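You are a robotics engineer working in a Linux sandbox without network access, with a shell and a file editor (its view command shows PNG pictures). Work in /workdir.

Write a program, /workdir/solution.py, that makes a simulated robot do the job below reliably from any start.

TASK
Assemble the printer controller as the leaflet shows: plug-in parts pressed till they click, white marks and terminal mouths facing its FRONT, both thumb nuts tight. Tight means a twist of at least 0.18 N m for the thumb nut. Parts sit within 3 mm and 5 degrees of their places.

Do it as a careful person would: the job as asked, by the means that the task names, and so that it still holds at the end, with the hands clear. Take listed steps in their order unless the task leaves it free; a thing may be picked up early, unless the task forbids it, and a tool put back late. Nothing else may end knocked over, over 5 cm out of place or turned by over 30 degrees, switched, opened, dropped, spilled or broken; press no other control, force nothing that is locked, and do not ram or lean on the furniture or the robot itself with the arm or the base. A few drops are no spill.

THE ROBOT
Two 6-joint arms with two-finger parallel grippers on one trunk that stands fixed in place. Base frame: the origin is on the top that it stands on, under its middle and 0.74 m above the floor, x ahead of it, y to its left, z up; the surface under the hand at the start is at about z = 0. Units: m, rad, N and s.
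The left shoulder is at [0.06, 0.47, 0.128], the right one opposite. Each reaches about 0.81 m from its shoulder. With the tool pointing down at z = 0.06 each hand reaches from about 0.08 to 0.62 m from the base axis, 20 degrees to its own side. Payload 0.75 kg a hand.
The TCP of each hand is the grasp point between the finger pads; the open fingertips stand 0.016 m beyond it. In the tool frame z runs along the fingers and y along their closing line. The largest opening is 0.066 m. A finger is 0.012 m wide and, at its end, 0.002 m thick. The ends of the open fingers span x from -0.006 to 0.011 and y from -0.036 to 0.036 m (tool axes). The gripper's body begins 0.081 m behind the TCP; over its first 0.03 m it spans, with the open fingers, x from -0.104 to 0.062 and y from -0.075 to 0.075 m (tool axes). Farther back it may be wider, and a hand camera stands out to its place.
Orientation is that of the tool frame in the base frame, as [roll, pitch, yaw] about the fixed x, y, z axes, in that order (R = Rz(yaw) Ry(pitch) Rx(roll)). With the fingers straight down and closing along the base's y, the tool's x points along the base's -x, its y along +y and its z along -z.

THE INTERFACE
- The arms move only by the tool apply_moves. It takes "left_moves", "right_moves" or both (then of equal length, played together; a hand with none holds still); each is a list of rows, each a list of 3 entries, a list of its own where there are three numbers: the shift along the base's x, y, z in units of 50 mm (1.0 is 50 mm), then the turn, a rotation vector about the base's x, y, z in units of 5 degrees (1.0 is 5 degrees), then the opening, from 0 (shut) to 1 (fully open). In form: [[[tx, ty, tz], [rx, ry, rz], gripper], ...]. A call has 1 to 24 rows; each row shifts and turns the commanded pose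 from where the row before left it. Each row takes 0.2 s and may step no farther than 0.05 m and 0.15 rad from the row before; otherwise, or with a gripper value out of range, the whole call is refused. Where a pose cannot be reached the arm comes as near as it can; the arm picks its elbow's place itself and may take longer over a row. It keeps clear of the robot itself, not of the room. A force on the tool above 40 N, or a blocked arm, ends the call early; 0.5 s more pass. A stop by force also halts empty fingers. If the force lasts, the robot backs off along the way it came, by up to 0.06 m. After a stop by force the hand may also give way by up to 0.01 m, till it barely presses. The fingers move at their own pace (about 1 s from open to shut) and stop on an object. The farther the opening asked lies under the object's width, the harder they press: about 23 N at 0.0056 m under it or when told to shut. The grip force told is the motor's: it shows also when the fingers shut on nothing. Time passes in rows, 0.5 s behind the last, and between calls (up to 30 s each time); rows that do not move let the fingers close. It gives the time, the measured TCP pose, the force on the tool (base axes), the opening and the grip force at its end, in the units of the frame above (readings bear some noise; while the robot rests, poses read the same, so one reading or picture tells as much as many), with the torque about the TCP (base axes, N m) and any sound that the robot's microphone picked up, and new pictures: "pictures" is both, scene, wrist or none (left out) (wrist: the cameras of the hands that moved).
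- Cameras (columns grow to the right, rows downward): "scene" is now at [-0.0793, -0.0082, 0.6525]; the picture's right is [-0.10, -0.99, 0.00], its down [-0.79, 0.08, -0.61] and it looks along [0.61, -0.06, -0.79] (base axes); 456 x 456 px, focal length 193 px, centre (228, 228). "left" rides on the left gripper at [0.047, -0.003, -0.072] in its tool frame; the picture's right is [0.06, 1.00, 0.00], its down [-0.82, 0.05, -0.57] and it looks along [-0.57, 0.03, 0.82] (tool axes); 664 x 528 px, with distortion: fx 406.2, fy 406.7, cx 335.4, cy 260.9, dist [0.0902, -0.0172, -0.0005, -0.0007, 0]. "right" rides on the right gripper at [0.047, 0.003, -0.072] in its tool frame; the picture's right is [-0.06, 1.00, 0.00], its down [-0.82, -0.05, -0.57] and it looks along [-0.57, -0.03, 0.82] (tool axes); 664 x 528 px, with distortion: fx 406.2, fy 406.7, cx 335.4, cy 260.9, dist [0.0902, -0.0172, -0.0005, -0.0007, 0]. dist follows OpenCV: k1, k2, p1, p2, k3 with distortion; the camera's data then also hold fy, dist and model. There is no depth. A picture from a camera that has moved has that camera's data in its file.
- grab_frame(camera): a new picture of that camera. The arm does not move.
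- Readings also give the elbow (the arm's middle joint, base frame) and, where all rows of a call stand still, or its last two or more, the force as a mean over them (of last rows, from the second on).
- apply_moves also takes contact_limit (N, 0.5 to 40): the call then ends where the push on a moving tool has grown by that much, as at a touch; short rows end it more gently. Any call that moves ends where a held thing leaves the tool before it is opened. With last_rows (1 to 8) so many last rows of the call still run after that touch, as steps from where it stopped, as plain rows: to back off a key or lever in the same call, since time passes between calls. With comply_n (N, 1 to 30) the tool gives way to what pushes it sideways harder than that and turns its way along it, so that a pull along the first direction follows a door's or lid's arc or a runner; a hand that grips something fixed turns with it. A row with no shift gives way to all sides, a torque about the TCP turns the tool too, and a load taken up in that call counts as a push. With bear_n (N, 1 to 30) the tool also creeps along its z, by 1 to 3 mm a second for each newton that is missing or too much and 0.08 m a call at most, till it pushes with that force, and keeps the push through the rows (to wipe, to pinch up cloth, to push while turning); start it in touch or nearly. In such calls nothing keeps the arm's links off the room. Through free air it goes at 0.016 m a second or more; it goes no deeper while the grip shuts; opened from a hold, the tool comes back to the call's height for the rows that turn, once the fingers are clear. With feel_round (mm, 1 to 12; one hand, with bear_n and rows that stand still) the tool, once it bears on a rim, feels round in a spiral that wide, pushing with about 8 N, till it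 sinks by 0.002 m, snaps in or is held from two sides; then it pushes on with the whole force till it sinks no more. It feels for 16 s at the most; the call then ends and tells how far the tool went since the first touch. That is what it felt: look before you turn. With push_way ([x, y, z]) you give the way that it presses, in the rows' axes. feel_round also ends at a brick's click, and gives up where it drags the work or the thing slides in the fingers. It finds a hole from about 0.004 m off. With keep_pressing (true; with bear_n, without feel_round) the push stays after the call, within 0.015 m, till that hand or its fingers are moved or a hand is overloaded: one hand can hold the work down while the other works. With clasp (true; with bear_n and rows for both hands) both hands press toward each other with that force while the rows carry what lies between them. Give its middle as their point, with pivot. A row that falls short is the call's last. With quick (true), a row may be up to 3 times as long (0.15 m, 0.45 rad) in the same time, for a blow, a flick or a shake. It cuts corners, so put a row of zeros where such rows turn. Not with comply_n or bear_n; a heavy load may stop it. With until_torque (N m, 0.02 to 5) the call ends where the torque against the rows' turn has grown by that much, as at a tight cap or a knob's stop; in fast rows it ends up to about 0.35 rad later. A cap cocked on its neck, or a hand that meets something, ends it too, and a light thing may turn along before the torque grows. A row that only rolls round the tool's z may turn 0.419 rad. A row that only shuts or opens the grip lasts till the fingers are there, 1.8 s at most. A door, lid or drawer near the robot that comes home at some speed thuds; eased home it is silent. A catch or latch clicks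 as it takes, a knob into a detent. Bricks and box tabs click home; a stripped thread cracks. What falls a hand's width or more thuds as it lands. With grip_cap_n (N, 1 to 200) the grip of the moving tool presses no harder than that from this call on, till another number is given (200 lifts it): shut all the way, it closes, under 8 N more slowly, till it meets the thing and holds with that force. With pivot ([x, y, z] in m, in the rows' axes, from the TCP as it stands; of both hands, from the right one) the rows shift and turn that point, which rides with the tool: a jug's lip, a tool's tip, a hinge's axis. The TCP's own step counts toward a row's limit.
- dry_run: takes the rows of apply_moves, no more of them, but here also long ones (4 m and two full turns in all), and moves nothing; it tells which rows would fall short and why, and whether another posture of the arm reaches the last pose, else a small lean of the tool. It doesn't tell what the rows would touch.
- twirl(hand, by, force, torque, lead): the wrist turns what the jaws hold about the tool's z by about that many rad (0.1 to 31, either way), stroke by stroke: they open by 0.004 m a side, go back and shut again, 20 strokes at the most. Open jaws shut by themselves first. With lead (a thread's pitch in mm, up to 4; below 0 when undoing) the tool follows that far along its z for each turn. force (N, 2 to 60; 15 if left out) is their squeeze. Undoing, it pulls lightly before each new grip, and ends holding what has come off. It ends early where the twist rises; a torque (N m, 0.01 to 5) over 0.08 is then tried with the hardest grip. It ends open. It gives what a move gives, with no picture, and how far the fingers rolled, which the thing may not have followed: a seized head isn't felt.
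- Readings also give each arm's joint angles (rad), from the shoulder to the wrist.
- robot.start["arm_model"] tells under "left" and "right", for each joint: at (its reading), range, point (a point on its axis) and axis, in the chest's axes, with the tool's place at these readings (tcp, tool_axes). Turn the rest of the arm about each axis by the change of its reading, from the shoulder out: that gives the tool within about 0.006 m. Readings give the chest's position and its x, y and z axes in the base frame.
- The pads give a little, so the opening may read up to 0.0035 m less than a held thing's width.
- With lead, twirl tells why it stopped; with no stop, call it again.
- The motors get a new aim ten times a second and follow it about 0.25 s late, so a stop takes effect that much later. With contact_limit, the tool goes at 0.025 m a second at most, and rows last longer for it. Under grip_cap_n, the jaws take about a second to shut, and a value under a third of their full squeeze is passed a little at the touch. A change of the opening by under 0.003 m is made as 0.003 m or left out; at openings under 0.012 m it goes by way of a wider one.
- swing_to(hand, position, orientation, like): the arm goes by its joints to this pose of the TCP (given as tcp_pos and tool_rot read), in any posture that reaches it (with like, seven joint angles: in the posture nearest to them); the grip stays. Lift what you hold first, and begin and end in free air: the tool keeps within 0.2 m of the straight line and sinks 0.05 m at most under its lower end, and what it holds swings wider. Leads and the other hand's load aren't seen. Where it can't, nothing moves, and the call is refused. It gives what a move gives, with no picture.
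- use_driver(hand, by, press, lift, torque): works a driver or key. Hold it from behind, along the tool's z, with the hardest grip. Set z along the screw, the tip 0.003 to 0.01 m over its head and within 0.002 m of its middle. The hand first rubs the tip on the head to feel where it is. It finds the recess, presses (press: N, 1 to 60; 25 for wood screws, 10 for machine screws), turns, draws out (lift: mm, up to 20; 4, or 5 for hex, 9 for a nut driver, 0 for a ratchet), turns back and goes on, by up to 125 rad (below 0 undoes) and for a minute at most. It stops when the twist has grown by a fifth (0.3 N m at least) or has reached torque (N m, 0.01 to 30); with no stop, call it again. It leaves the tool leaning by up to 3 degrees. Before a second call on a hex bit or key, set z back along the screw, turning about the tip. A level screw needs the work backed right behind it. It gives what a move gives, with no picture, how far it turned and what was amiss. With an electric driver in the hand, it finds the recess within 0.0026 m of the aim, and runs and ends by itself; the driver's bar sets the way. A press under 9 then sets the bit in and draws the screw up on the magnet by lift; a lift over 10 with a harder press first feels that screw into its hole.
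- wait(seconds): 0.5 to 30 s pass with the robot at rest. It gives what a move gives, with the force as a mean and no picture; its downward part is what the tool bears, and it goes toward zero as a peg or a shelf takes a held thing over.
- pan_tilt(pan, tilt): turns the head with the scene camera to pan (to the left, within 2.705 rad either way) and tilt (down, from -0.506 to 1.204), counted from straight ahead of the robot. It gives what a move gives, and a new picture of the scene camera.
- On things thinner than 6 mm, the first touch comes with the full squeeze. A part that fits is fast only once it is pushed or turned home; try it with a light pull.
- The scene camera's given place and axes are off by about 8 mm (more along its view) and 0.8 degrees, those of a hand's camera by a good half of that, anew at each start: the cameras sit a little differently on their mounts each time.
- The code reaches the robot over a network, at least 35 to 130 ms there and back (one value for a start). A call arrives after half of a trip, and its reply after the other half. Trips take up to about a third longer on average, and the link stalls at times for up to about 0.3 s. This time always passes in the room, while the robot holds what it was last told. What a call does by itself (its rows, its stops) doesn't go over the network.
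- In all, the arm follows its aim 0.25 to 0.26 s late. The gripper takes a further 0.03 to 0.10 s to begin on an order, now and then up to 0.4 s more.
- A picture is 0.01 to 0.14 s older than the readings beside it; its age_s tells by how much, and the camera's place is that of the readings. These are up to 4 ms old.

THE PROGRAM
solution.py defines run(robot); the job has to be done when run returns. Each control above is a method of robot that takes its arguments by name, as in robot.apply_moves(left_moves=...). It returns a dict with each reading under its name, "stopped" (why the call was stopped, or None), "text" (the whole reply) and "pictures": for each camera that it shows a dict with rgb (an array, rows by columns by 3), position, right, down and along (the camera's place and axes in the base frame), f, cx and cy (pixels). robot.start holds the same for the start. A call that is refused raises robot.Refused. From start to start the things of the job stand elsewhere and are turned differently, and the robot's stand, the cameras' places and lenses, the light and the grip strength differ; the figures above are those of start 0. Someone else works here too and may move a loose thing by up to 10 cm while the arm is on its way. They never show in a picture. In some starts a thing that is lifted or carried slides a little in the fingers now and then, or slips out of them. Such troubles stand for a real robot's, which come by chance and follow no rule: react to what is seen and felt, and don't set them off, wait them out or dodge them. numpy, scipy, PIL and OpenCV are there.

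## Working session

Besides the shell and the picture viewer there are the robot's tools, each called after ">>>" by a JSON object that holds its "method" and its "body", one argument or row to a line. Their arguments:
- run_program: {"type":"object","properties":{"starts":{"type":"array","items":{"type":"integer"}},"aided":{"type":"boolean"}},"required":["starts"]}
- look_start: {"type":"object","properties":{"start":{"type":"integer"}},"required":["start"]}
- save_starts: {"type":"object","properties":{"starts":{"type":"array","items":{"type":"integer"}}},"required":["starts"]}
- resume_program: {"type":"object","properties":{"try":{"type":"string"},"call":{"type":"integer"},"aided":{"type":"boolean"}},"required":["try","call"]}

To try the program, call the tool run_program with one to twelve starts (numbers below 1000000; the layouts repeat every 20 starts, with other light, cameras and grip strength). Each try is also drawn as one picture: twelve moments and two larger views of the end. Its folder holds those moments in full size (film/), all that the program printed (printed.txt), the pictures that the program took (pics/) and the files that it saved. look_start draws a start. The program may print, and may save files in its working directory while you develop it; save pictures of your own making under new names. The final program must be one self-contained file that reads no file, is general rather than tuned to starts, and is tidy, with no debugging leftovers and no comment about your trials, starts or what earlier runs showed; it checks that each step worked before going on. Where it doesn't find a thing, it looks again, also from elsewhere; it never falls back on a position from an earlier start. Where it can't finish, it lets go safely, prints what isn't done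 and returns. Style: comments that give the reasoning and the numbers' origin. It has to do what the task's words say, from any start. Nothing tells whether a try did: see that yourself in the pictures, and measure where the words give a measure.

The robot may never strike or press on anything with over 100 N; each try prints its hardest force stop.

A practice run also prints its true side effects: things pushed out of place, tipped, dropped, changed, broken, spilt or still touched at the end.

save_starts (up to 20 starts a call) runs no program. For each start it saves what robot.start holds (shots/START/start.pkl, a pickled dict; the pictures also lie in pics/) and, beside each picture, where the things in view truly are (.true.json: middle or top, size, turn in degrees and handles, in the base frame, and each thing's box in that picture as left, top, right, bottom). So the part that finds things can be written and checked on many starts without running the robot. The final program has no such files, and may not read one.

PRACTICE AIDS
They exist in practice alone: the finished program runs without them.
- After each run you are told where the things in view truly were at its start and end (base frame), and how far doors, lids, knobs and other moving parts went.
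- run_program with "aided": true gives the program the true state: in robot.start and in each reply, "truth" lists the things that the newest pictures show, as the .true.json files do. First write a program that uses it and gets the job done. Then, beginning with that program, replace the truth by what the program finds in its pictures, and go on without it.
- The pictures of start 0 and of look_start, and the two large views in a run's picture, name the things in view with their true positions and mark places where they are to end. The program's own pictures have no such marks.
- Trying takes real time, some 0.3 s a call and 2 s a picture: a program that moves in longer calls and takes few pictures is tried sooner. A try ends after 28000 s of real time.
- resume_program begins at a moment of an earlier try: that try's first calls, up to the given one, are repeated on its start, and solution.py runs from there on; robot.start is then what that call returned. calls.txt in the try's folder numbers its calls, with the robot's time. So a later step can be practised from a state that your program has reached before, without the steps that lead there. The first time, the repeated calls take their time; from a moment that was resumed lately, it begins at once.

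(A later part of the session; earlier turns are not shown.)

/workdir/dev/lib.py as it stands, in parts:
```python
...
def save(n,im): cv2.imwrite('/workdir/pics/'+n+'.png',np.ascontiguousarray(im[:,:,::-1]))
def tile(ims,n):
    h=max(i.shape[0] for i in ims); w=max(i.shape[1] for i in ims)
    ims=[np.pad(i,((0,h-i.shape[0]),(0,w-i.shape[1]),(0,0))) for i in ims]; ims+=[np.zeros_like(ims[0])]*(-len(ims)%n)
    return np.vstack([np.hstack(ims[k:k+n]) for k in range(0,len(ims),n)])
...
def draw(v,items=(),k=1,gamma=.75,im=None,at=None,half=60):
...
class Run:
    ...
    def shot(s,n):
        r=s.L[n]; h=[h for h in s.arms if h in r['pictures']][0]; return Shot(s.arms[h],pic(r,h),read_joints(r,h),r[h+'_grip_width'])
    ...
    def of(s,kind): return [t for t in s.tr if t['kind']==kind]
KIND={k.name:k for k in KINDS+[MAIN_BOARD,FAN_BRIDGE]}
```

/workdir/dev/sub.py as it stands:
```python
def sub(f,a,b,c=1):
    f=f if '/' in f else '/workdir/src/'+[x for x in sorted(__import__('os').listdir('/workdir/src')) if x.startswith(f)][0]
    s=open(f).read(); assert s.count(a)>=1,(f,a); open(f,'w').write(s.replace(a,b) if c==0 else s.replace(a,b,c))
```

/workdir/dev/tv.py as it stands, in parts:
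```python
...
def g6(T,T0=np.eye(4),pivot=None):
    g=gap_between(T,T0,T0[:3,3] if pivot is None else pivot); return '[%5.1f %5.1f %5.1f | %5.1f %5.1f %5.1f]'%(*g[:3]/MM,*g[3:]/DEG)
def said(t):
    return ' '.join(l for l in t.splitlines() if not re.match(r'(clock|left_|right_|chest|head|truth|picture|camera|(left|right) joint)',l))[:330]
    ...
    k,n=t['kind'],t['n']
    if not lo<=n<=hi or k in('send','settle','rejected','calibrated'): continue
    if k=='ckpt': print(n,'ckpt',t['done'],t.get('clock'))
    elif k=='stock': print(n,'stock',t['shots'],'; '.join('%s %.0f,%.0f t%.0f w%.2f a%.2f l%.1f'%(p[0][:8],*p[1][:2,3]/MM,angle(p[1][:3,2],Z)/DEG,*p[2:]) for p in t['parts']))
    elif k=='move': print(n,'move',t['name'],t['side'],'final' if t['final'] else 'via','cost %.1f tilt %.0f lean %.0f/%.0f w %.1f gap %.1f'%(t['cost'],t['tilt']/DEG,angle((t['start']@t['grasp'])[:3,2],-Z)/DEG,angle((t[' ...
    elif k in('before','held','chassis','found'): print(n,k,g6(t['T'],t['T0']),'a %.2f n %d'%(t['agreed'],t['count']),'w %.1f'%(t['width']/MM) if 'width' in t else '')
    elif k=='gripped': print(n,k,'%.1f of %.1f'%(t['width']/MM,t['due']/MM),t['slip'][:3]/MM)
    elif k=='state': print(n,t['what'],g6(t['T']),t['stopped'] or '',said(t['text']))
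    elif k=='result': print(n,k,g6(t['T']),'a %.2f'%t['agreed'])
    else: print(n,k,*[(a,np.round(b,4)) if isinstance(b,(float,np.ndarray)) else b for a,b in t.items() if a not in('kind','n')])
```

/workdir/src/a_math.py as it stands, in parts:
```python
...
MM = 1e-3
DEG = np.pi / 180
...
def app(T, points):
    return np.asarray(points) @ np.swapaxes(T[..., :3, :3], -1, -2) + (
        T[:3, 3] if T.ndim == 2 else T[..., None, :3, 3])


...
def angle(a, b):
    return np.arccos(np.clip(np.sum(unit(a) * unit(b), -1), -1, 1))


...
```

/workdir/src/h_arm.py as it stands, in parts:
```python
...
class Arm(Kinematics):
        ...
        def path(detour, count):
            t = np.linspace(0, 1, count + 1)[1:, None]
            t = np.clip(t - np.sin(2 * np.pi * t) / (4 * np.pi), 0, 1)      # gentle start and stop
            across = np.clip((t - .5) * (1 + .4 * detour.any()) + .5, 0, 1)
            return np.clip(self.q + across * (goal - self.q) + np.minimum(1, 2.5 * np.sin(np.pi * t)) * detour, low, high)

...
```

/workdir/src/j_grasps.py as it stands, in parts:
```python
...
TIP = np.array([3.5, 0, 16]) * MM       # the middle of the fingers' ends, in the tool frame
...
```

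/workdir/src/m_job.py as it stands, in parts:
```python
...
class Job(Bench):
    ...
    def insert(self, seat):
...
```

```bash
cd /workdir && python - <<'E'
import sys; sys.path.insert(0,'dev')
from sub import sub
sub('dev/tv.py',"if not lo<=n<=hi or k in('send','settle','rejected','calibrated'): continue","if not lo<=n<=hi or k in('send','settle','rejected','calibrated') or k=='state' and t['what'] in('at','x','lowered','eased','regripped') or k in('chassis','found') and t['agreed']>.5 and not os.environ.get('ALL'): continue")
sub('dev/tv.py',"t['stopped'] or '',said(t['text'])","said(t['text'])[:110]")
sub('dev/tv.py',"'[%5.1f %5.1f %5.1f | %5.1f %5.1f %5.1f]'","'[%.1f %.1f %.1f | %.0f %.0f %.0f]'")
sub('dev/tv.py',"'; '.join('%s %.0f,%.0f t%.0f w%.2f a%.2f l%.1f'%(p[0][:8],*p[1][:2,3]/MM,angle(p[1][:3,2],Z)/DEG,*p[2:]) for p in t['parts'])","'; '.join('%s %.0f,%.0f,%.0f t%.0f w%.2f a%.2f l%.1f'%(p[0][:4],*p[1][:3,3]/MM,angle(p[1][:3,2],Z)/DEG,*p[2:]) for p in t['parts'])")
sub('dev/tv.py',"'tip',app(t['grasp'],TIP)/MM,'y',t['grasp'][:3,1]","'tip',(app(t['grasp'],TIP)/MM).round().astype(int),'y',t['grasp'][:3,1].round().astype(int),'z',t['grasp'][:3,2].round(1)")
sub('dev/tv.py',"t['slip'][:3]/MM","(t['slip'][:3]/MM).round(1)")
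sub('dev/tv.py',"    else: print(n,k,","    elif k=='trouble': print(n,k,t['text'].replace('the commanded pose is now the measured one','').replace('(the readings are from after the stop)','')[-150:])\n    else: print(n,k,")
E
python dev/tv.py 025_start13 395 648 | cut -c1-200
```

```text
395 ckpt 6 861.4
395 seat 6 red fuse
403 stock 3 red  358,-373,3 t90 w1.09 a0.76 l1.0
403 move red fuse right final cost 6.8 tilt 90 lean 53/37 w 18.5 gap 3.5 tip [ 3  0 12] y [0 1 0] z [-0.6  0.  -0.8]
406 before [-0.2 0.0 -0.2 | -0 0 -0] a 0.77 n 128 
411 gripped 17.9 of 18.5 [-0.3 -0.6 -0.3]
414 held [-0.1 0.0 -0.2 | -0 -0 0] a 0.92 n 66 w 17.9
417 held [0.0 0.0 -0.0 | 0 -0 -0] a 0.84 n 49 w 17.9
423 held [2.6 0.0 5.0 | 0 15 -0] a 1.00 n 70 w 17.9
430 held [-1.4 -0.3 7.2 | 0 4 -0] a 0.94 n 109 w 17.9
440 hover [-0.2 -1.2 10.1 | -0 -3 0] 
441 borne [0.1 -1.6 3.1 | -0 -0 -1] 
442 pressed [17.0 -3.7 -17.2 | -1 -4 -1] 
443 pressed [21.9 -4.3 -21.3 | -2 -6 -1] 
444 after [19.0 -3.1 -21.7 | -1 -4 -1] 
452 chassis [-0.7 1.3 0.6 | 0 0 0] a 0.19 n 3999 
452 trouble the chassis is not where it was
472 stock 6 red  365,31,28 t91 w0.41 a0.77 l1.0
479 stock 3 red  365,31,28 t90 w0.69 a0.66 l1.0
479 move red fuse right via cost 10.1 tilt 90 lean 7/6 w 18.5 gap 3.5 tip [-2  0 11] y [0 1 0] z [-1.   0.   0.1]
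481 before [0.2 0.1 -0.0 | -0 -0 -0] a 0.70 n 168 
486 gripped 17.9 of 18.5 [0.2 0.4 0.1]
489 held [0.2 0.1 -0.6 | 0 -3 0] a 0.92 n 147 w 17.9
492 held [-0.1 -0.1 -0.1 | -0 -1 0] a 0.73 n 149 w 17.9
504 stock 3 red  220,-119,12 t90 w0.98 a0.71 l0.3
504 move red fuse right final cost 7.2 tilt 90 lean 53/37 w 18.5 gap 3.5 tip [-3  0 12] y [ 0 -1  0] z [ 0.6  0.  -0.8]
507 before [0.1 0.4 0.0 | -0 1 -0] a 0.85 n 117 
513 gripped 17.9 of 18.5 [-0.1  0.3  0.3]
516 held [-0.5 -0.0 -0.3 | 0 -0 -0] a 0.84 n 61 w 17.9
519 held [3.3 -0.0 3.6 | 0 15 -0] a 0.97 n 80 w 17.9
523 held [0.7 0.2 0.1 | 0 2 -0] a 0.77 n 104 w 17.9
524 hover [-0.3 -0.1 8.2 | -0 0 -0] 
526 borne [3.3 -1.4 2.6 | -0 -1 -0] 
534 result [-2.0 -1.0 -1.8 | -3 8 -2] a 0.47
534 move red fuse left final cost 0.3 tilt 8 lean 9/7 w 5.4 gap 3.5 tip [ 0 -2 11] y [-1  0  0] z [ 0.   0.1 -1. ]
538 before [-0.3 0.7 0.1 | -0 -0 0] a 0.42 n 146 
549 gripped 4.6 of 5.4 [ 0.3  0.2 -0.9]
550 pressed [-1.2 -1.9 -3.2 | -4 9 -2] 
551 pressed [-1.6 -2.3 -3.2 | -4 9 -2] 
562 result [0.4 0.6 3.4 | -1 5 0] a 0.60
562 move red fuse left final cost 0.1 tilt 5 lean 5/0 w 5.4 gap 3.5 tip [0 3 9] y [-1  0  0] z [ 0.  0. -1.]
566 before [0.4 0.2 -0.1 | 0 -0 -0] a 0.56 n 144 
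581 gripped 4.6 of 5.4 [ 0.9  0.7 -2. ]
582 pressed [-1.4 -2.5 0.0 | -3 7 0] 
583 pressed [-1.7 -2.9 0.0 | -3 7 0] 
594 result [-0.8 -0.2 0.4 | -2 6 0] a 0.47
594 move red fuse left final cost 0.1 tilt 6 lean 6/0 w 5.4 gap 3.5 tip [0 3 9] y [-1  0  0] z [ 0.  0. -1.]
598 before [0.4 0.4 -0.1 | 0 -0 -0] a 0.45 n 139 
606 gripped 4.6 of 5.4 [-0.4 -0.5 -1.2]
607 pressed [-1.7 -2.6 -0.8 | -3 7 -0] 
608 pressed [-2.1 -3.0 -0.8 | -3 8 -0] 
619 result [1.9 1.3 1.9 | 0 -2 2] a 0.52
619 move red fuse left final cost 0.1 tilt 2 lean 2/0 w 5.4 gap 3.5 tip [0 3 9] y [-1  0  0] z [ 0.  0. -1.]
623 before [-0.2 0.5 0.1 | -1 -0 -1] a 0.53 n 124 
636 gripped 4.6 of 5.4 [-0.8 -0.5  0.6]
637 pressed [-0.2 -2.1 -2.7 | -1 0 2] heard: snap
647 result [0.3 -0.2 -1.2 | 1 -2 0] a 0.62
648 ckpt 7 1379.1
648 seat 7 blue fuse
```

```bash
cd /workdir && cat > dev/hv.py <<'E'
"hv.py run n...: held pictures with the fit before (left) and after (right)"
from lib import *
R=Run(sys.argv[1]); ims=[]
for n in map(int,sys.argv[2:]):
    t=[t for t in R.of('held') if t['n']==n][0]; kind=KIND[[m for m in R.of('move') if m['n']<n][-1]['name']]
    s=R.shot(n); v=copy.copy(s); v.T=s.arm.mount; print(n,'near %.2f'%t['near'],'fit %.2f'%t['agreed'],t['count'])
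    ims.append(np.vstack([draw(v,[(kind.solid,T)],k=1.5,at=app(t['T0'],kind.middle),half=100) for T in (t['T0'],t['T'])]))
save('a',tile(ims,5))
E
python dev/hv.py 025_start13 414 417 423 430 519
```

```text
414 near 0.92 fit 0.92 66
417 near 0.84 fit 0.84 49
423 near 0.55 fit 1.00 70
430 near 0.66 fit 0.94 109
519 near 0.51 fit 0.97 80
```

View /workdir/pics/a.png

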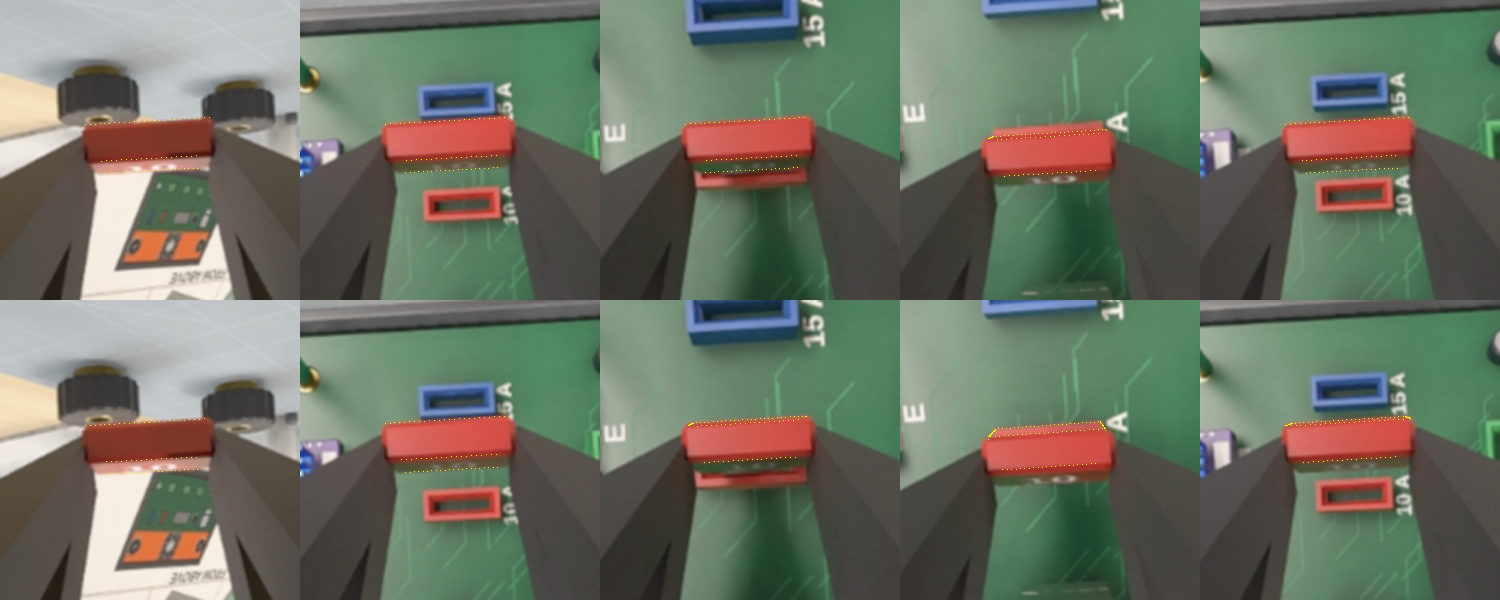

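```bash
cd /workdir && ls && wc -l src/*.py
```

```text
dev
pics
runs
shots
solution.py
src
start0
   129 src/a_math.py
   127 src/b_solid.py
    83 src/c_models.py
   228 src/d_view.py
    69 src/e_overview.py
   133 src/f_calibration.py
    84 src/g_room.py
   225 src/h_arm.py
   311 src/i_parts.py
   154 src/j_grasps.py
   230 src/k_bench.py
   442 src/m_job.py
  2215 total
```

```bash
cd /workdir && cat src/m_job.py
```

```text
# -------------------------------------------------------------------- job

class Seat:
    """A part's place: x, y and z in mm from the middle of the board's top.

    entry is how far above that the part first meets the socket's rim or the stud's end.
    """

    def __init__(self, kind, x, y, z, entry):
        self.kind, self.on_board, self.entry = kind, pose(p=np.array([x, y, z]) * MM), entry * MM


BOARD_ON_CHASSIS = pose(p=.016 * Z)
# In the leaflet's order. The red fuse goes before the blue one, which would be in the leaning hand's way.
SEATS = ([Seat(MAIN_BOARD, 0, 0, 0, 52)] + [Seat(DRIVER, *socket, 1.5, 5.5) for socket in DRIVER_SOCKETS]
         + [Seat(RED_FUSE, *RED_SOCKET, 1.5, 6), Seat(BLUE_FUSE, *BLUE_SOCKET, 1.5, 6), Seat(MODULE, *MODULE_SOCKET, 1.5, 5.5)]
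         + [Seat(TERMINAL, *socket, .8, 6.7) for socket in TERMINAL_SOCKETS]
         + [Seat(PILLAR, *stud, 0, 50) for stud in STUDS] + [Seat(FAN_BRIDGE, 0, 40, 34, 16)]
         + [Seat(NUT, *stud, 38, 12) for stud in STUDS])
LARGE = {MAIN_BOARD: "board", FAN_BRIDGE: "bridge"}
CATCH = 3 * MM      # a plug sinks freely into its socket till it is this far from home
PITCH = 1 * MM      # of the M6 studs
TWIST = .25         # N m; 0.18 are asked for, and the reading is good to about 0.05
STROKE = 2.8        # rad to either side, of the last joint's 3.05


class Job(Bench):
    """The assembly, seat by seat. Each move begins with a fresh look, so any of them can simply be done again."""

    def __init__(self, robot):
        super().__init__(robot)
        self.done = []
        self.move = None        # the move whose part is in the fingers
        self.focus = None       # the kind and the place last worked on: where to look after a mishap
        # Of the seat now being filled:
        self.presses = 0        # full presses on its plug
        self.tight = False      # whether its nut has borne the full twist
        self.handled = []       # places where its parts were put down or gave trouble, and what that counts
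        self.standing = None    # a part just seen standing in it

    # ---- seeing

    def place_of(self, seat):
        """Sockets are where the board has come to lie; the studs belong to the chassis."""
        board = self.mounted[0][1] if seat.kind in PLUGS else BOARD_ON_CHASSIS
        return self.places["chassis"] @ board @ seat.on_board

    def sight_seat(self, seat, shots):
        """The seat's pose as these pictures have it, which takes in the small errors of the arm that took them.

        The board has some play in the chassis, so only the one that bears the seat is fitted.
        """
        chassis, whole = self.places["chassis"], self.solid_of("chassis")
        leeway = (.005, .005, .001, .003, .003, .03)
        fit = Fit(whole, shots, chassis, (12, 8, 5, 3), leeway)
        trace("chassis", T=fit.T, T0=chassis, agreed=fit.agreed, count=fit.count)  #dev
        if fit.count < 150:     # hidden by what the hand holds
            return self.place_of(seat)
        if fit.agreed < .35:
            raise Trouble("the chassis is not where it was")
        things = [CHASSIS] + [moved(kind.pieces, T) for kind, T in self.mounted]
        solid = Solid(things.pop(int(seat.kind in PLUGS)), 1.2, sum(things, []))
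        fine = Fit(solid, shots, fit.T, (4, 3, 2), (.001, .001, .0004, .002, .002, .005))
        trace("chassis", T=fine.T, T0=fit.T, agreed=fine.agreed, count=fine.count)  #dev
        self.places["chassis"] = flat(*fit.T[:2, 3], KIT_TOP, yaw_of(fit.T))
        return (fine.T if fine.count > 100 and fine.agreed > .5 else fit.T) @ inv(self.places["chassis"]) @ self.place_of(seat)

    def choose(self, kind):
        """A loose part of this kind, freshly seen from near by; best the one last handled."""
        if kind in LARGE:
            return Part(kind, self.find_again(LARGE[kind], self.places[LARGE[kind]][:3, 3]))
        searches = self.searches(kind)
        for _ in range(60):
            known = [part for part in self.parts if part.kind is kind]
            if known:
                part = max(known, key=lambda part: part.agreed + part.worth / 2 - part.tilt / 4 + self.urgency(part))
                part = part if part is self.standing else self.inspect(part.middle, kind)
                if part:
                    return part
            elif next(searches, False) is False:
                break
        raise Hopeless(f"no {kind.name} is to be found")

    def urgency(self, part):
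        """A part that lies on the board goes first, then one that was just put down; one that gave trouble goes last."""
        on_board = (abs(app(inv(self.places["chassis"]), part.middle)[:2]) < [.1, .066]).all()
        return 4 * on_board + sum(worth for point, worth in self.handled if norm(point - part.middle) < .02)

    def see_held(self, thorough=False):
        """Update the part's pose in the fingers; returns the picture without the part's pixels.

        Between the pads it can only have slid, or turned about the closing line. The
        hand's own aim is trusted for as long as the picture bears it out.
        """
        move = self.move
        arm, solid, shot = move.arm, move.kind.solid, move.arm.look()
        if arm.width < move.width - 4 * MM:
            raise Trouble(f"the {move.kind.name} has slipped")
        view = copy.copy(shot)
        view.T = arm.mount
        fit = near = Fit(solid, [view], move.held, (8, 5, 3, 2), (.0007, .0005, .0007, .015, .04, .015), TIP)
        if thorough or near.agreed < move.agreed - .1:
            slides = grid([-.004, 0, .004], [0], [-.005, 0, .005], [0], np.arange(-30, 31, 15) * DEG, [0])
            starts = [nudge(move.held, slide, TIP) for slide in slides]
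            best = max((Fit(solid, [view], T, (14, 10, 6, 4), (.003, .0005, .003, .015, .15, .015), TIP) for T in starts),
                       key=lambda fit: fit.merit)
            best = Fit(solid, [view], best.T, (4, 3, 2), (.001, .0005, .001, .015, .05, .015), TIP)
            fit = best if best.agreed > near.agreed + .08 and best.agreed * best.count > near.agreed * near.count else near
        trace("held", T=fit.T, T0=move.held, agreed=fit.agreed, count=fit.count, width=arm.width, near=near.agreed)  #dev
        if fit.agreed < .3:
            raise Trouble(f"it is unclear how the {move.kind.name} sits in the fingers")
        change = gap_between(fit.T, move.held, TIP)
        if thorough or norm(change[:3]) > .4 * MM or norm(change[3:]) > 2 * DEG:
            move.held, move.agreed = fit.T, fit.agreed
        shot.hide(move.kind.pieces, inv(arm.mount) @ fit.T)
        arm.load = app(move.held, move.kind.skin)
        return shot

    # ---- taking and putting

    def backed_off(self, move, tool, by):
        """The tool pose drawn back along the fingers till their ends are this far short of the part."""
        points = app(move.held, move.kind.skin)
        return tool @ pose(p=(points[norm(points[:, :2]) < .025, 2].min() - TIP[2] - by) * Z)

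    def grip(self, part, move):
        """Go to the part, look once more, since it may have been moved meanwhile, and close on it."""
        arm, kind = move.arm, move.kind
        self.make_way_for(arm)
        arm.opening = move.width + 2 * move.gap
        arm.travel(self.room(), arm.joints_for(self.backed_off(move, move.start @ move.grasp, .02)))
        fit = Fit(kind.solid, [arm.look()], move.start, (6, 4, 3, 2), (.0007, .02))
        trace("before", T=fit.T, T0=move.start, agreed=fit.agreed, count=fit.count)  #dev
        if fit.agreed < .35:
            raise Trouble(f"the {kind.name} is not where it was")
        tool = fit.T @ move.grasp
        near = self.backed_off(move, tool, .004)
        arm.slide_to(near, .006)
        arm.settle(near, up=3 * MM)
        for T in blend(near, tool, [.6, 1]):
            arm.slide_to(T, .004)
        arm.settle(tool, side=1.2 * MM, tries=5)
        miss = gap_between(inv(arm.tool) @ fit.T, move.held, TIP)
        arm.set_opening(0)
        trace("gripped", width=arm.width, due=move.width, slip=miss)  #dev
        # The pads give, so the opening reads about 1 mm under the part's width.
        if abs(arm.width + MM - move.width) > 2.5 * MM or norm(miss[:3]) > 5 * MM:
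            self.let_go(move, move.gap)
            raise Trouble(f"the fingers missed the {kind.name}")
        move.held = nudge(move.held, miss * [1, 0, 1, 0, 1, 0], TIP)
        arm.load, self.move = app(move.held, kind.skin), move
        self.parts = [other for other in self.parts if other is not part]
        self.absent = LARGE.get(kind)

    def let_go(self, move, gap):
        arm = move.arm
        arm.push(0)
        arm.set_opening(max(move.width, arm.width) + 2 * gap)
        arm.load, self.move = np.zeros((0, 3)), None
        arm.slide_to(self.backed_off(move, arm.tool, .006), .005)

    def best_end(self, ends, extra=0):
        """Of these poses of the part, the one that suits the hand best as it now holds it; None if none will do."""
        move = self.move
        tools = ends @ inv(move.held)
        cost = (hand_cost(self.room(), tools, np.full(len(ends), move.width + 2 * RELEASE_GAP)) + reach_cost(move.arm, tools)
                + extra - .3 * (norm(gap_between(ends, move.end, move.end[:3, 3])[:, 3:]) < .1))
        return cost.argmin() if np.isfinite(cost.min()) else None

    def somewhere(self):
        """Where to put the held part down if it can't go where it was meant to."""
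        move = self.move
        if move.kind in LARGE:
            return move.start
        rests = [(release, 1 - tipping + tilt) for rest, tipping in move.kind.rests for release, tilt in move.kind.releases(rest, tipping)]
        rests.append((move.kind.on_floor((move.arm.tool @ move.held)[:3, :3]), 3))
        rests.append((move.kind.on_floor(DOWN @ move.held[:3, :3]), 4))
        places = [flat(*spot, yaw) for spot in self.spots() for yaw in np.arange(12) * 30 * DEG]
        ends = np.array([place @ rest for place in places for rest, _ in rests])
        k = self.best_end(ends, np.tile([cost for _, cost in rests], len(places)))
        return move.start if k is None else ends[k]

    def set_down(self, end, watching=True):
        move = self.move
        arm = move.arm
        arm.travel(self.room(), arm.joints_for(shifted(end, .025 * Z) @ inv(move.held)))
        if watching:
            self.see_held()
            if self.best_end(end[None]) is None:
                raise Trouble(f"the {move.kind.name} has turned in the fingers")
        tool = end @ inv(move.held)
        arm.slide_to(shifted(tool, .006 * Z), .005)
        arm.settle(shifted(tool, .005 * Z), side=2 * MM, up=2 * MM)
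        arm.slide_to(shifted(tool, -MM * Z), .002)
        arm.settle(shifted(tool, -.5 * MM * Z), side=2 * MM, tries=3)
        self.let_go(move, GAPS[0])
        self.leave(move.kind, end)
        self.handled.append((app(end, move.kind.middle), 2))
        arm.withdraw(self.room())

    def leave(self, kind, T):
        """Note that a part now lies loose about here."""
        self.focus = kind, app(T, kind.middle)
        if kind in LARGE:
            self.places[LARGE[kind]], self.absent = T, None
        else:
            self.parts.append(Part(kind, T))

    # ---- seating

    def line_up(self, seat):
        """Bring the part just over its seat, looking at both on the way down; returns the part's pose when seated."""
        move, place = self.move, self.place_of(seat)
        arm, turn = move.arm, None
        # The first look is from above the studs' ends, in case the chassis has been moved.
        for height in (max(.056 - seat.on_board[2, 3], seat.entry + .012), seat.entry + .004, seat.entry + .004):
            held, k = move.held, self.best_end(place @ move.kind.turns)
            if k is None:
                raise Trouble(f"the {move.kind.name} cannot be seated as it is held")
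            first, turn, move.end = turn is None, move.kind.turns[k], place @ move.kind.turns[k]
            tools = shifted(move.end, np.linspace(height, seat.entry + .004, 8)[:, None] * Z) @ inv(held)
            tool = tools[usable(arm.joints_for(tools), -.1).argmax()]
            if norm(tool[:3, 3] - arm.tool[:3, 3]) > .005 or first:
                arm.travel(self.room(), arm.joints_for(tool))
            if not first:
                arm.settle(tool, held[:3, 3], up=1.5 * MM)
            seen = self.sight_seat(seat, [self.see_held()])
            shift, place = norm(seen[:3, 3] - place[:3, 3]), seen
            if not first and move.held is held and shift < 2 * MM:
                break
        return place @ turn

    def height_over(self, end, what):
        move = self.move
        trace("state", what=what, T=inv(pose(self.places["chassis"][:3, :3], end[:3, 3])) @ move.arm.tool @ move.held @ inv(end) @ pose(self.places["chassis"][:3, :3], end[:3, 3]), text=move.arm.reply["text"], stopped=move.arm.reply["stopped"])  #dev
        return (move.arm.tool @ move.held)[2, 3] - end[2, 3]

    def press(self):
        """Press a plug till it snaps home; at most 25 N are needed, and the robot stops at 40 N."""
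        arm = self.move.arm
        self.presses += 1
        for _ in range(2):
            if not arm.snaps:
                arm.bear(28, rows=12)
                self.height_over(self.move.end, "pressed")  #dev
        arm.bear(2)
        self.height_over(self.move.end, "eased")  #dev

    def enter(self, seat):
        """Lower the part into its socket or onto its stud; whether it went in."""
        move = self.move
        arm, end = move.arm, self.line_up(seat)
        move.end, tool = end, shifted(end, (seat.entry + .002) * Z) @ inv(move.held)
        lower_end = app(inv(end @ inv(move.held)), app(end, move.kind.middle) * [1, 1, 0] + end[2, 3] * Z)
        arm.settle(tool, lower_end, side=.4 * MM, tries=10)
        self.height_over(end, "hover")
        arm.slide_to(shifted(tool, -.006 * Z), .002)
        self.height_over(end, "lowered")
        if seat.kind is NUT:
            arm.slide_to(shifted(tool, -.009 * Z), .002)
            arm.push(2)
            return self.height_over(end, "borne") < seat.entry - 3 * MM
        # On the rim it would stay at the entry, but for the hand's give of about 0.1 mm a newton.
        inside = seat.entry - (1.7 * MM if seat.kind in PLUGS else 3.5 * MM)
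        for options in ({"rows": 6}, {"feel_round": 2.5}):
            if self.height_over(end, "at") > inside - MM:
                arm.bear(5, **options)
            if self.height_over(end, "borne") < inside or arm.snaps:
                return True
        return False

    def insert(self, seat):
        move = self.move
        arm, kind = move.arm, move.kind
        for _ in range(3):
            if self.enter(seat):
                lean = angle(arm.tool[:3, 2], -Z)
                if kind not in PLUGS or lean > PRESSING_LEAN + 3 * DEG:
                    break
                self.press()
                if arm.snaps or self.height_over(move.end, "after") < CATCH + MM:
                    break
            arm.withdraw(self.room())
            self.see_held(True)
        else:
            raise Trouble(f"the {kind.name} does not go in")
        if kind is NUT:
            self.screw_down()
        elif kind not in PLUGS:
            # The board has still to pass the chassis's rim, 2.5 mm above its seat.
            over = shifted(move.end, 4.5 * MM * Z) @ inv(move.held)
            arm.slide_to(over, .004)
            arm.settle(over, move.held[:3, 3], side=.5 * MM, tries=4)
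            self.height_over(move.end, "over")  #dev
            arm.bear(4, rows=6)
            self.height_over(move.end, "down")

    def screw_down(self):
        """Turn the nut, stroke by stroke, till it bears the twist.

        The last joint alone does it, nearly a turn a stroke: the robot's own twirl lets the soft arm wander off the nut.
        """
        move = self.move
        arm, left = move.arm, self.height_over(move.end, "on the stud") / PITCH * 2 * np.pi
        for _ in range(12):
            arm.push(2)
            # A fast stroke would overshoot, so the last two turns are slow ones.
            before, by = arm.q[5], STROKE - arm.q[5]
            if by > .3 and arm.roll(by, .3 if left - by > 4 * np.pi else .12, until_torque=TWIST):
                # A nut that is tight hardly moves when the twist is put on again.
                before = arm.q[5]
                self.tight = bool(arm.roll(.2, .03, until_torque=TWIST)) and arm.q[5] - before < .12
                trace("tight", tight=self.tight, left=left, more=arm.q[5] - before, torque=np.array(arm.reply[arm.side + "_ft_torque"]))  #dev
                if self.tight:
                    return
            left -= arm.q[5] - before
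            arm.push(0)
            arm.set_opening(move.width + .01)
            for turn in (-STROKE - arm.q[5], 0):
                # The fingers' ends stay 7 mm above the bridge, level with the knob's lower part.
                level = turn_onto(arm.tool[:3, 2], -Z) @ arm.tool[:3, :3]
                arm.settle(pose(level, move.end[:3, 3] + (TIP[2] + .007) * Z), side=1.2 * MM, up=2 * MM, tries=4)
                if turn:
                    arm.roll(turn)
            arm.set_opening(0)
            self.height_over(move.end, "regripped")  #dev
            if abs(arm.width + MM - move.width) > 2.5 * MM:
                self.let_go(move, .005)
                raise Trouble("the fingers missed the thumb nut")

    def check(self, seat, snapped):
        """Whether the part that was just let go sits in its seat. If not, it is noted as a loose one."""
        kind, nominal = seat.kind, self.place_of(seat)
        shots = self.close_shots(app(nominal, kind.middle), 2, .2 if kind in LARGE else .14)
        clear = [copy.copy(shot) for shot in shots]
        for shot in clear:
            shot.hide(kind.pieces, inv(shot.T) @ nominal, 5)
        place = self.sight_seat(seat, clear)
        lifts = (0, CATCH, seat.entry) if kind in PLUGS else (0, .004, seat.entry)
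        fit = max((Fit(kind.solid, shots, shifted(place, lift * Z), (8, 5, 3, 2), (.002, .05)) for lift in lifts), key=lambda fit: fit.merit)
        off = app(inv(place), app(fit.T, kind.middle)) - kind.middle
        trace("result", T=inv(place) @ fit.T, agreed=fit.agreed, off=off)  #dev
        level = fit.agreed > .4 and norm(off[:2]) < 2.5 * MM and kind.apart(fit.T, place) < 5 * DEG
        if kind in PLUGS:
            seated = snapped or level and off[2] < MM and self.presses > 2
        else:
            seated = level and off[2] < 2 * MM and (kind is not NUT or self.tight)
        if seated:
            self.mounted.append((kind, inv(self.places["chassis"]) @ (
                self.place_of(seat) @ inv(place) @ flat(*fit.T[:2, 3], place[2, 3], yaw_of(fit.T)) if kind in LARGE else self.place_of(seat))))
            if kind in LARGE:
                del self.places[LARGE[kind]]
            self.absent = None
            return True
        self.leave(kind, fit.T if fit.agreed > .4 else shifted(place, seat.entry * Z))
        if fit.agreed <= .4:
            raise Trouble(f"the {kind.name} is not in its seat")
        self.standing = self.parts[-1] if kind not in LARGE else None
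        return False

    def stands_in(self, part, seat):
        place = self.place_of(seat)
        off = app(inv(place), part.middle) - part.kind.middle
        return norm(off[:2]) < 3.5 * MM and off[2] < seat.entry - .5 * MM and part.kind.apart(part.T, place) < 20 * DEG

    def advance(self, seat, doubt):
        """Make one move toward filling this seat; whether it is filled then."""
        kind = seat.kind
        part, self.standing = self.choose(kind), None
        self.focus, started = (kind, part.middle), kind in PLUGS + [NUT] and self.stands_in(part, seat)
        move = plan_move(list(self.arms.values()), self.room([part, LARGE.get(kind)]), part, self.place_of(seat),
                         [] if started else self.spots(), doubt)
        if move is None:
            raise Trouble(f"there is no way to take the {kind.name}")
        trace("move", name=kind.name, cost=move.cost, side=move.arm.side, start=move.start, end=move.end, grasp=move.grasp, final=move.final, gap=move.gap, width=move.width, tilt=part.tilt)  #dev
        arm = move.arm
        self.grip(part, move)
        arm.snaps = 0
        if started:
            self.screw_down() if kind is NUT else self.press()
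        else:
            arm.slide_to(shifted(arm.tool, .02 * Z), .005)
            arm.withdraw(self.room())
            self.see_held(True)
            if not move.final:
                self.set_down(move.end)
                return False
            self.insert(seat)
        self.let_go(move, RELEASE_GAP)
        self.focus = kind, app(move.end, kind.middle)
        room = Room([(kind.pieces, shifted(move.end, CATCH * Z))], self.room())
        arm.withdraw(room)
        return self.check(seat, arm.snaps > 0)

    def recover(self):
        """After a mishap: get clear, empty the hand, and look again at all that may have changed."""
        move = self.move
        if move and move.arm.width < 2 * MM:
            move.arm.load, self.move = np.zeros((0, 3)), None
            self.leave(move.kind, flat(*(move.arm.tool @ move.held)[:2, 3], move.start[2, 3], yaw_of(move.arm.tool @ move.held)))
        for arm in self.arms.values():
            arm.withdraw(self.room())
        self.find_again("chassis", self.places["chassis"][:3, 3])
        if self.move:
            self.make_way_for(move.arm)
            try:
                self.see_held(True)
            except Trouble:
                pass    # it is put down as it was last seen
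            self.set_down(self.somewhere(), False)
        elif self.focus and self.focus[0] not in LARGE:
            self.handled.append((self.focus[1], -.5))
            self.look_round(self.focus[1])

    def fill(self, seat):
        self.presses, self.tight, self.handled, self.standing = 0, False, [], None
        troubles, troubled = 0, False
        for _ in range(14):
            try:
                if troubled:
                    self.recover()
                    troubled = False
                if self.advance(seat, .5 * troubles):
                    return self.done.append(seat)
            except (Trouble, self.robot.Refused) as trouble:
                print(f"{seat.kind.name}: {trouble}")
                trace("trouble", text=str(trouble))  #dev
                troubles, troubled = troubles + 1, True
        raise Hopeless(f"the {seat.kind.name} could not be seated")

    def prepare(self):
        self.look_over()
        shots = self.calibrate()
        self.survey(*self.USUAL, shots=[shot for shot in shots if shot.arm is self.right])

    def finish(self):
        """Leave the hands empty and clear."""
        for arm in self.arms.values():
            arm.withdraw(self.room())
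            self.park(arm)
```

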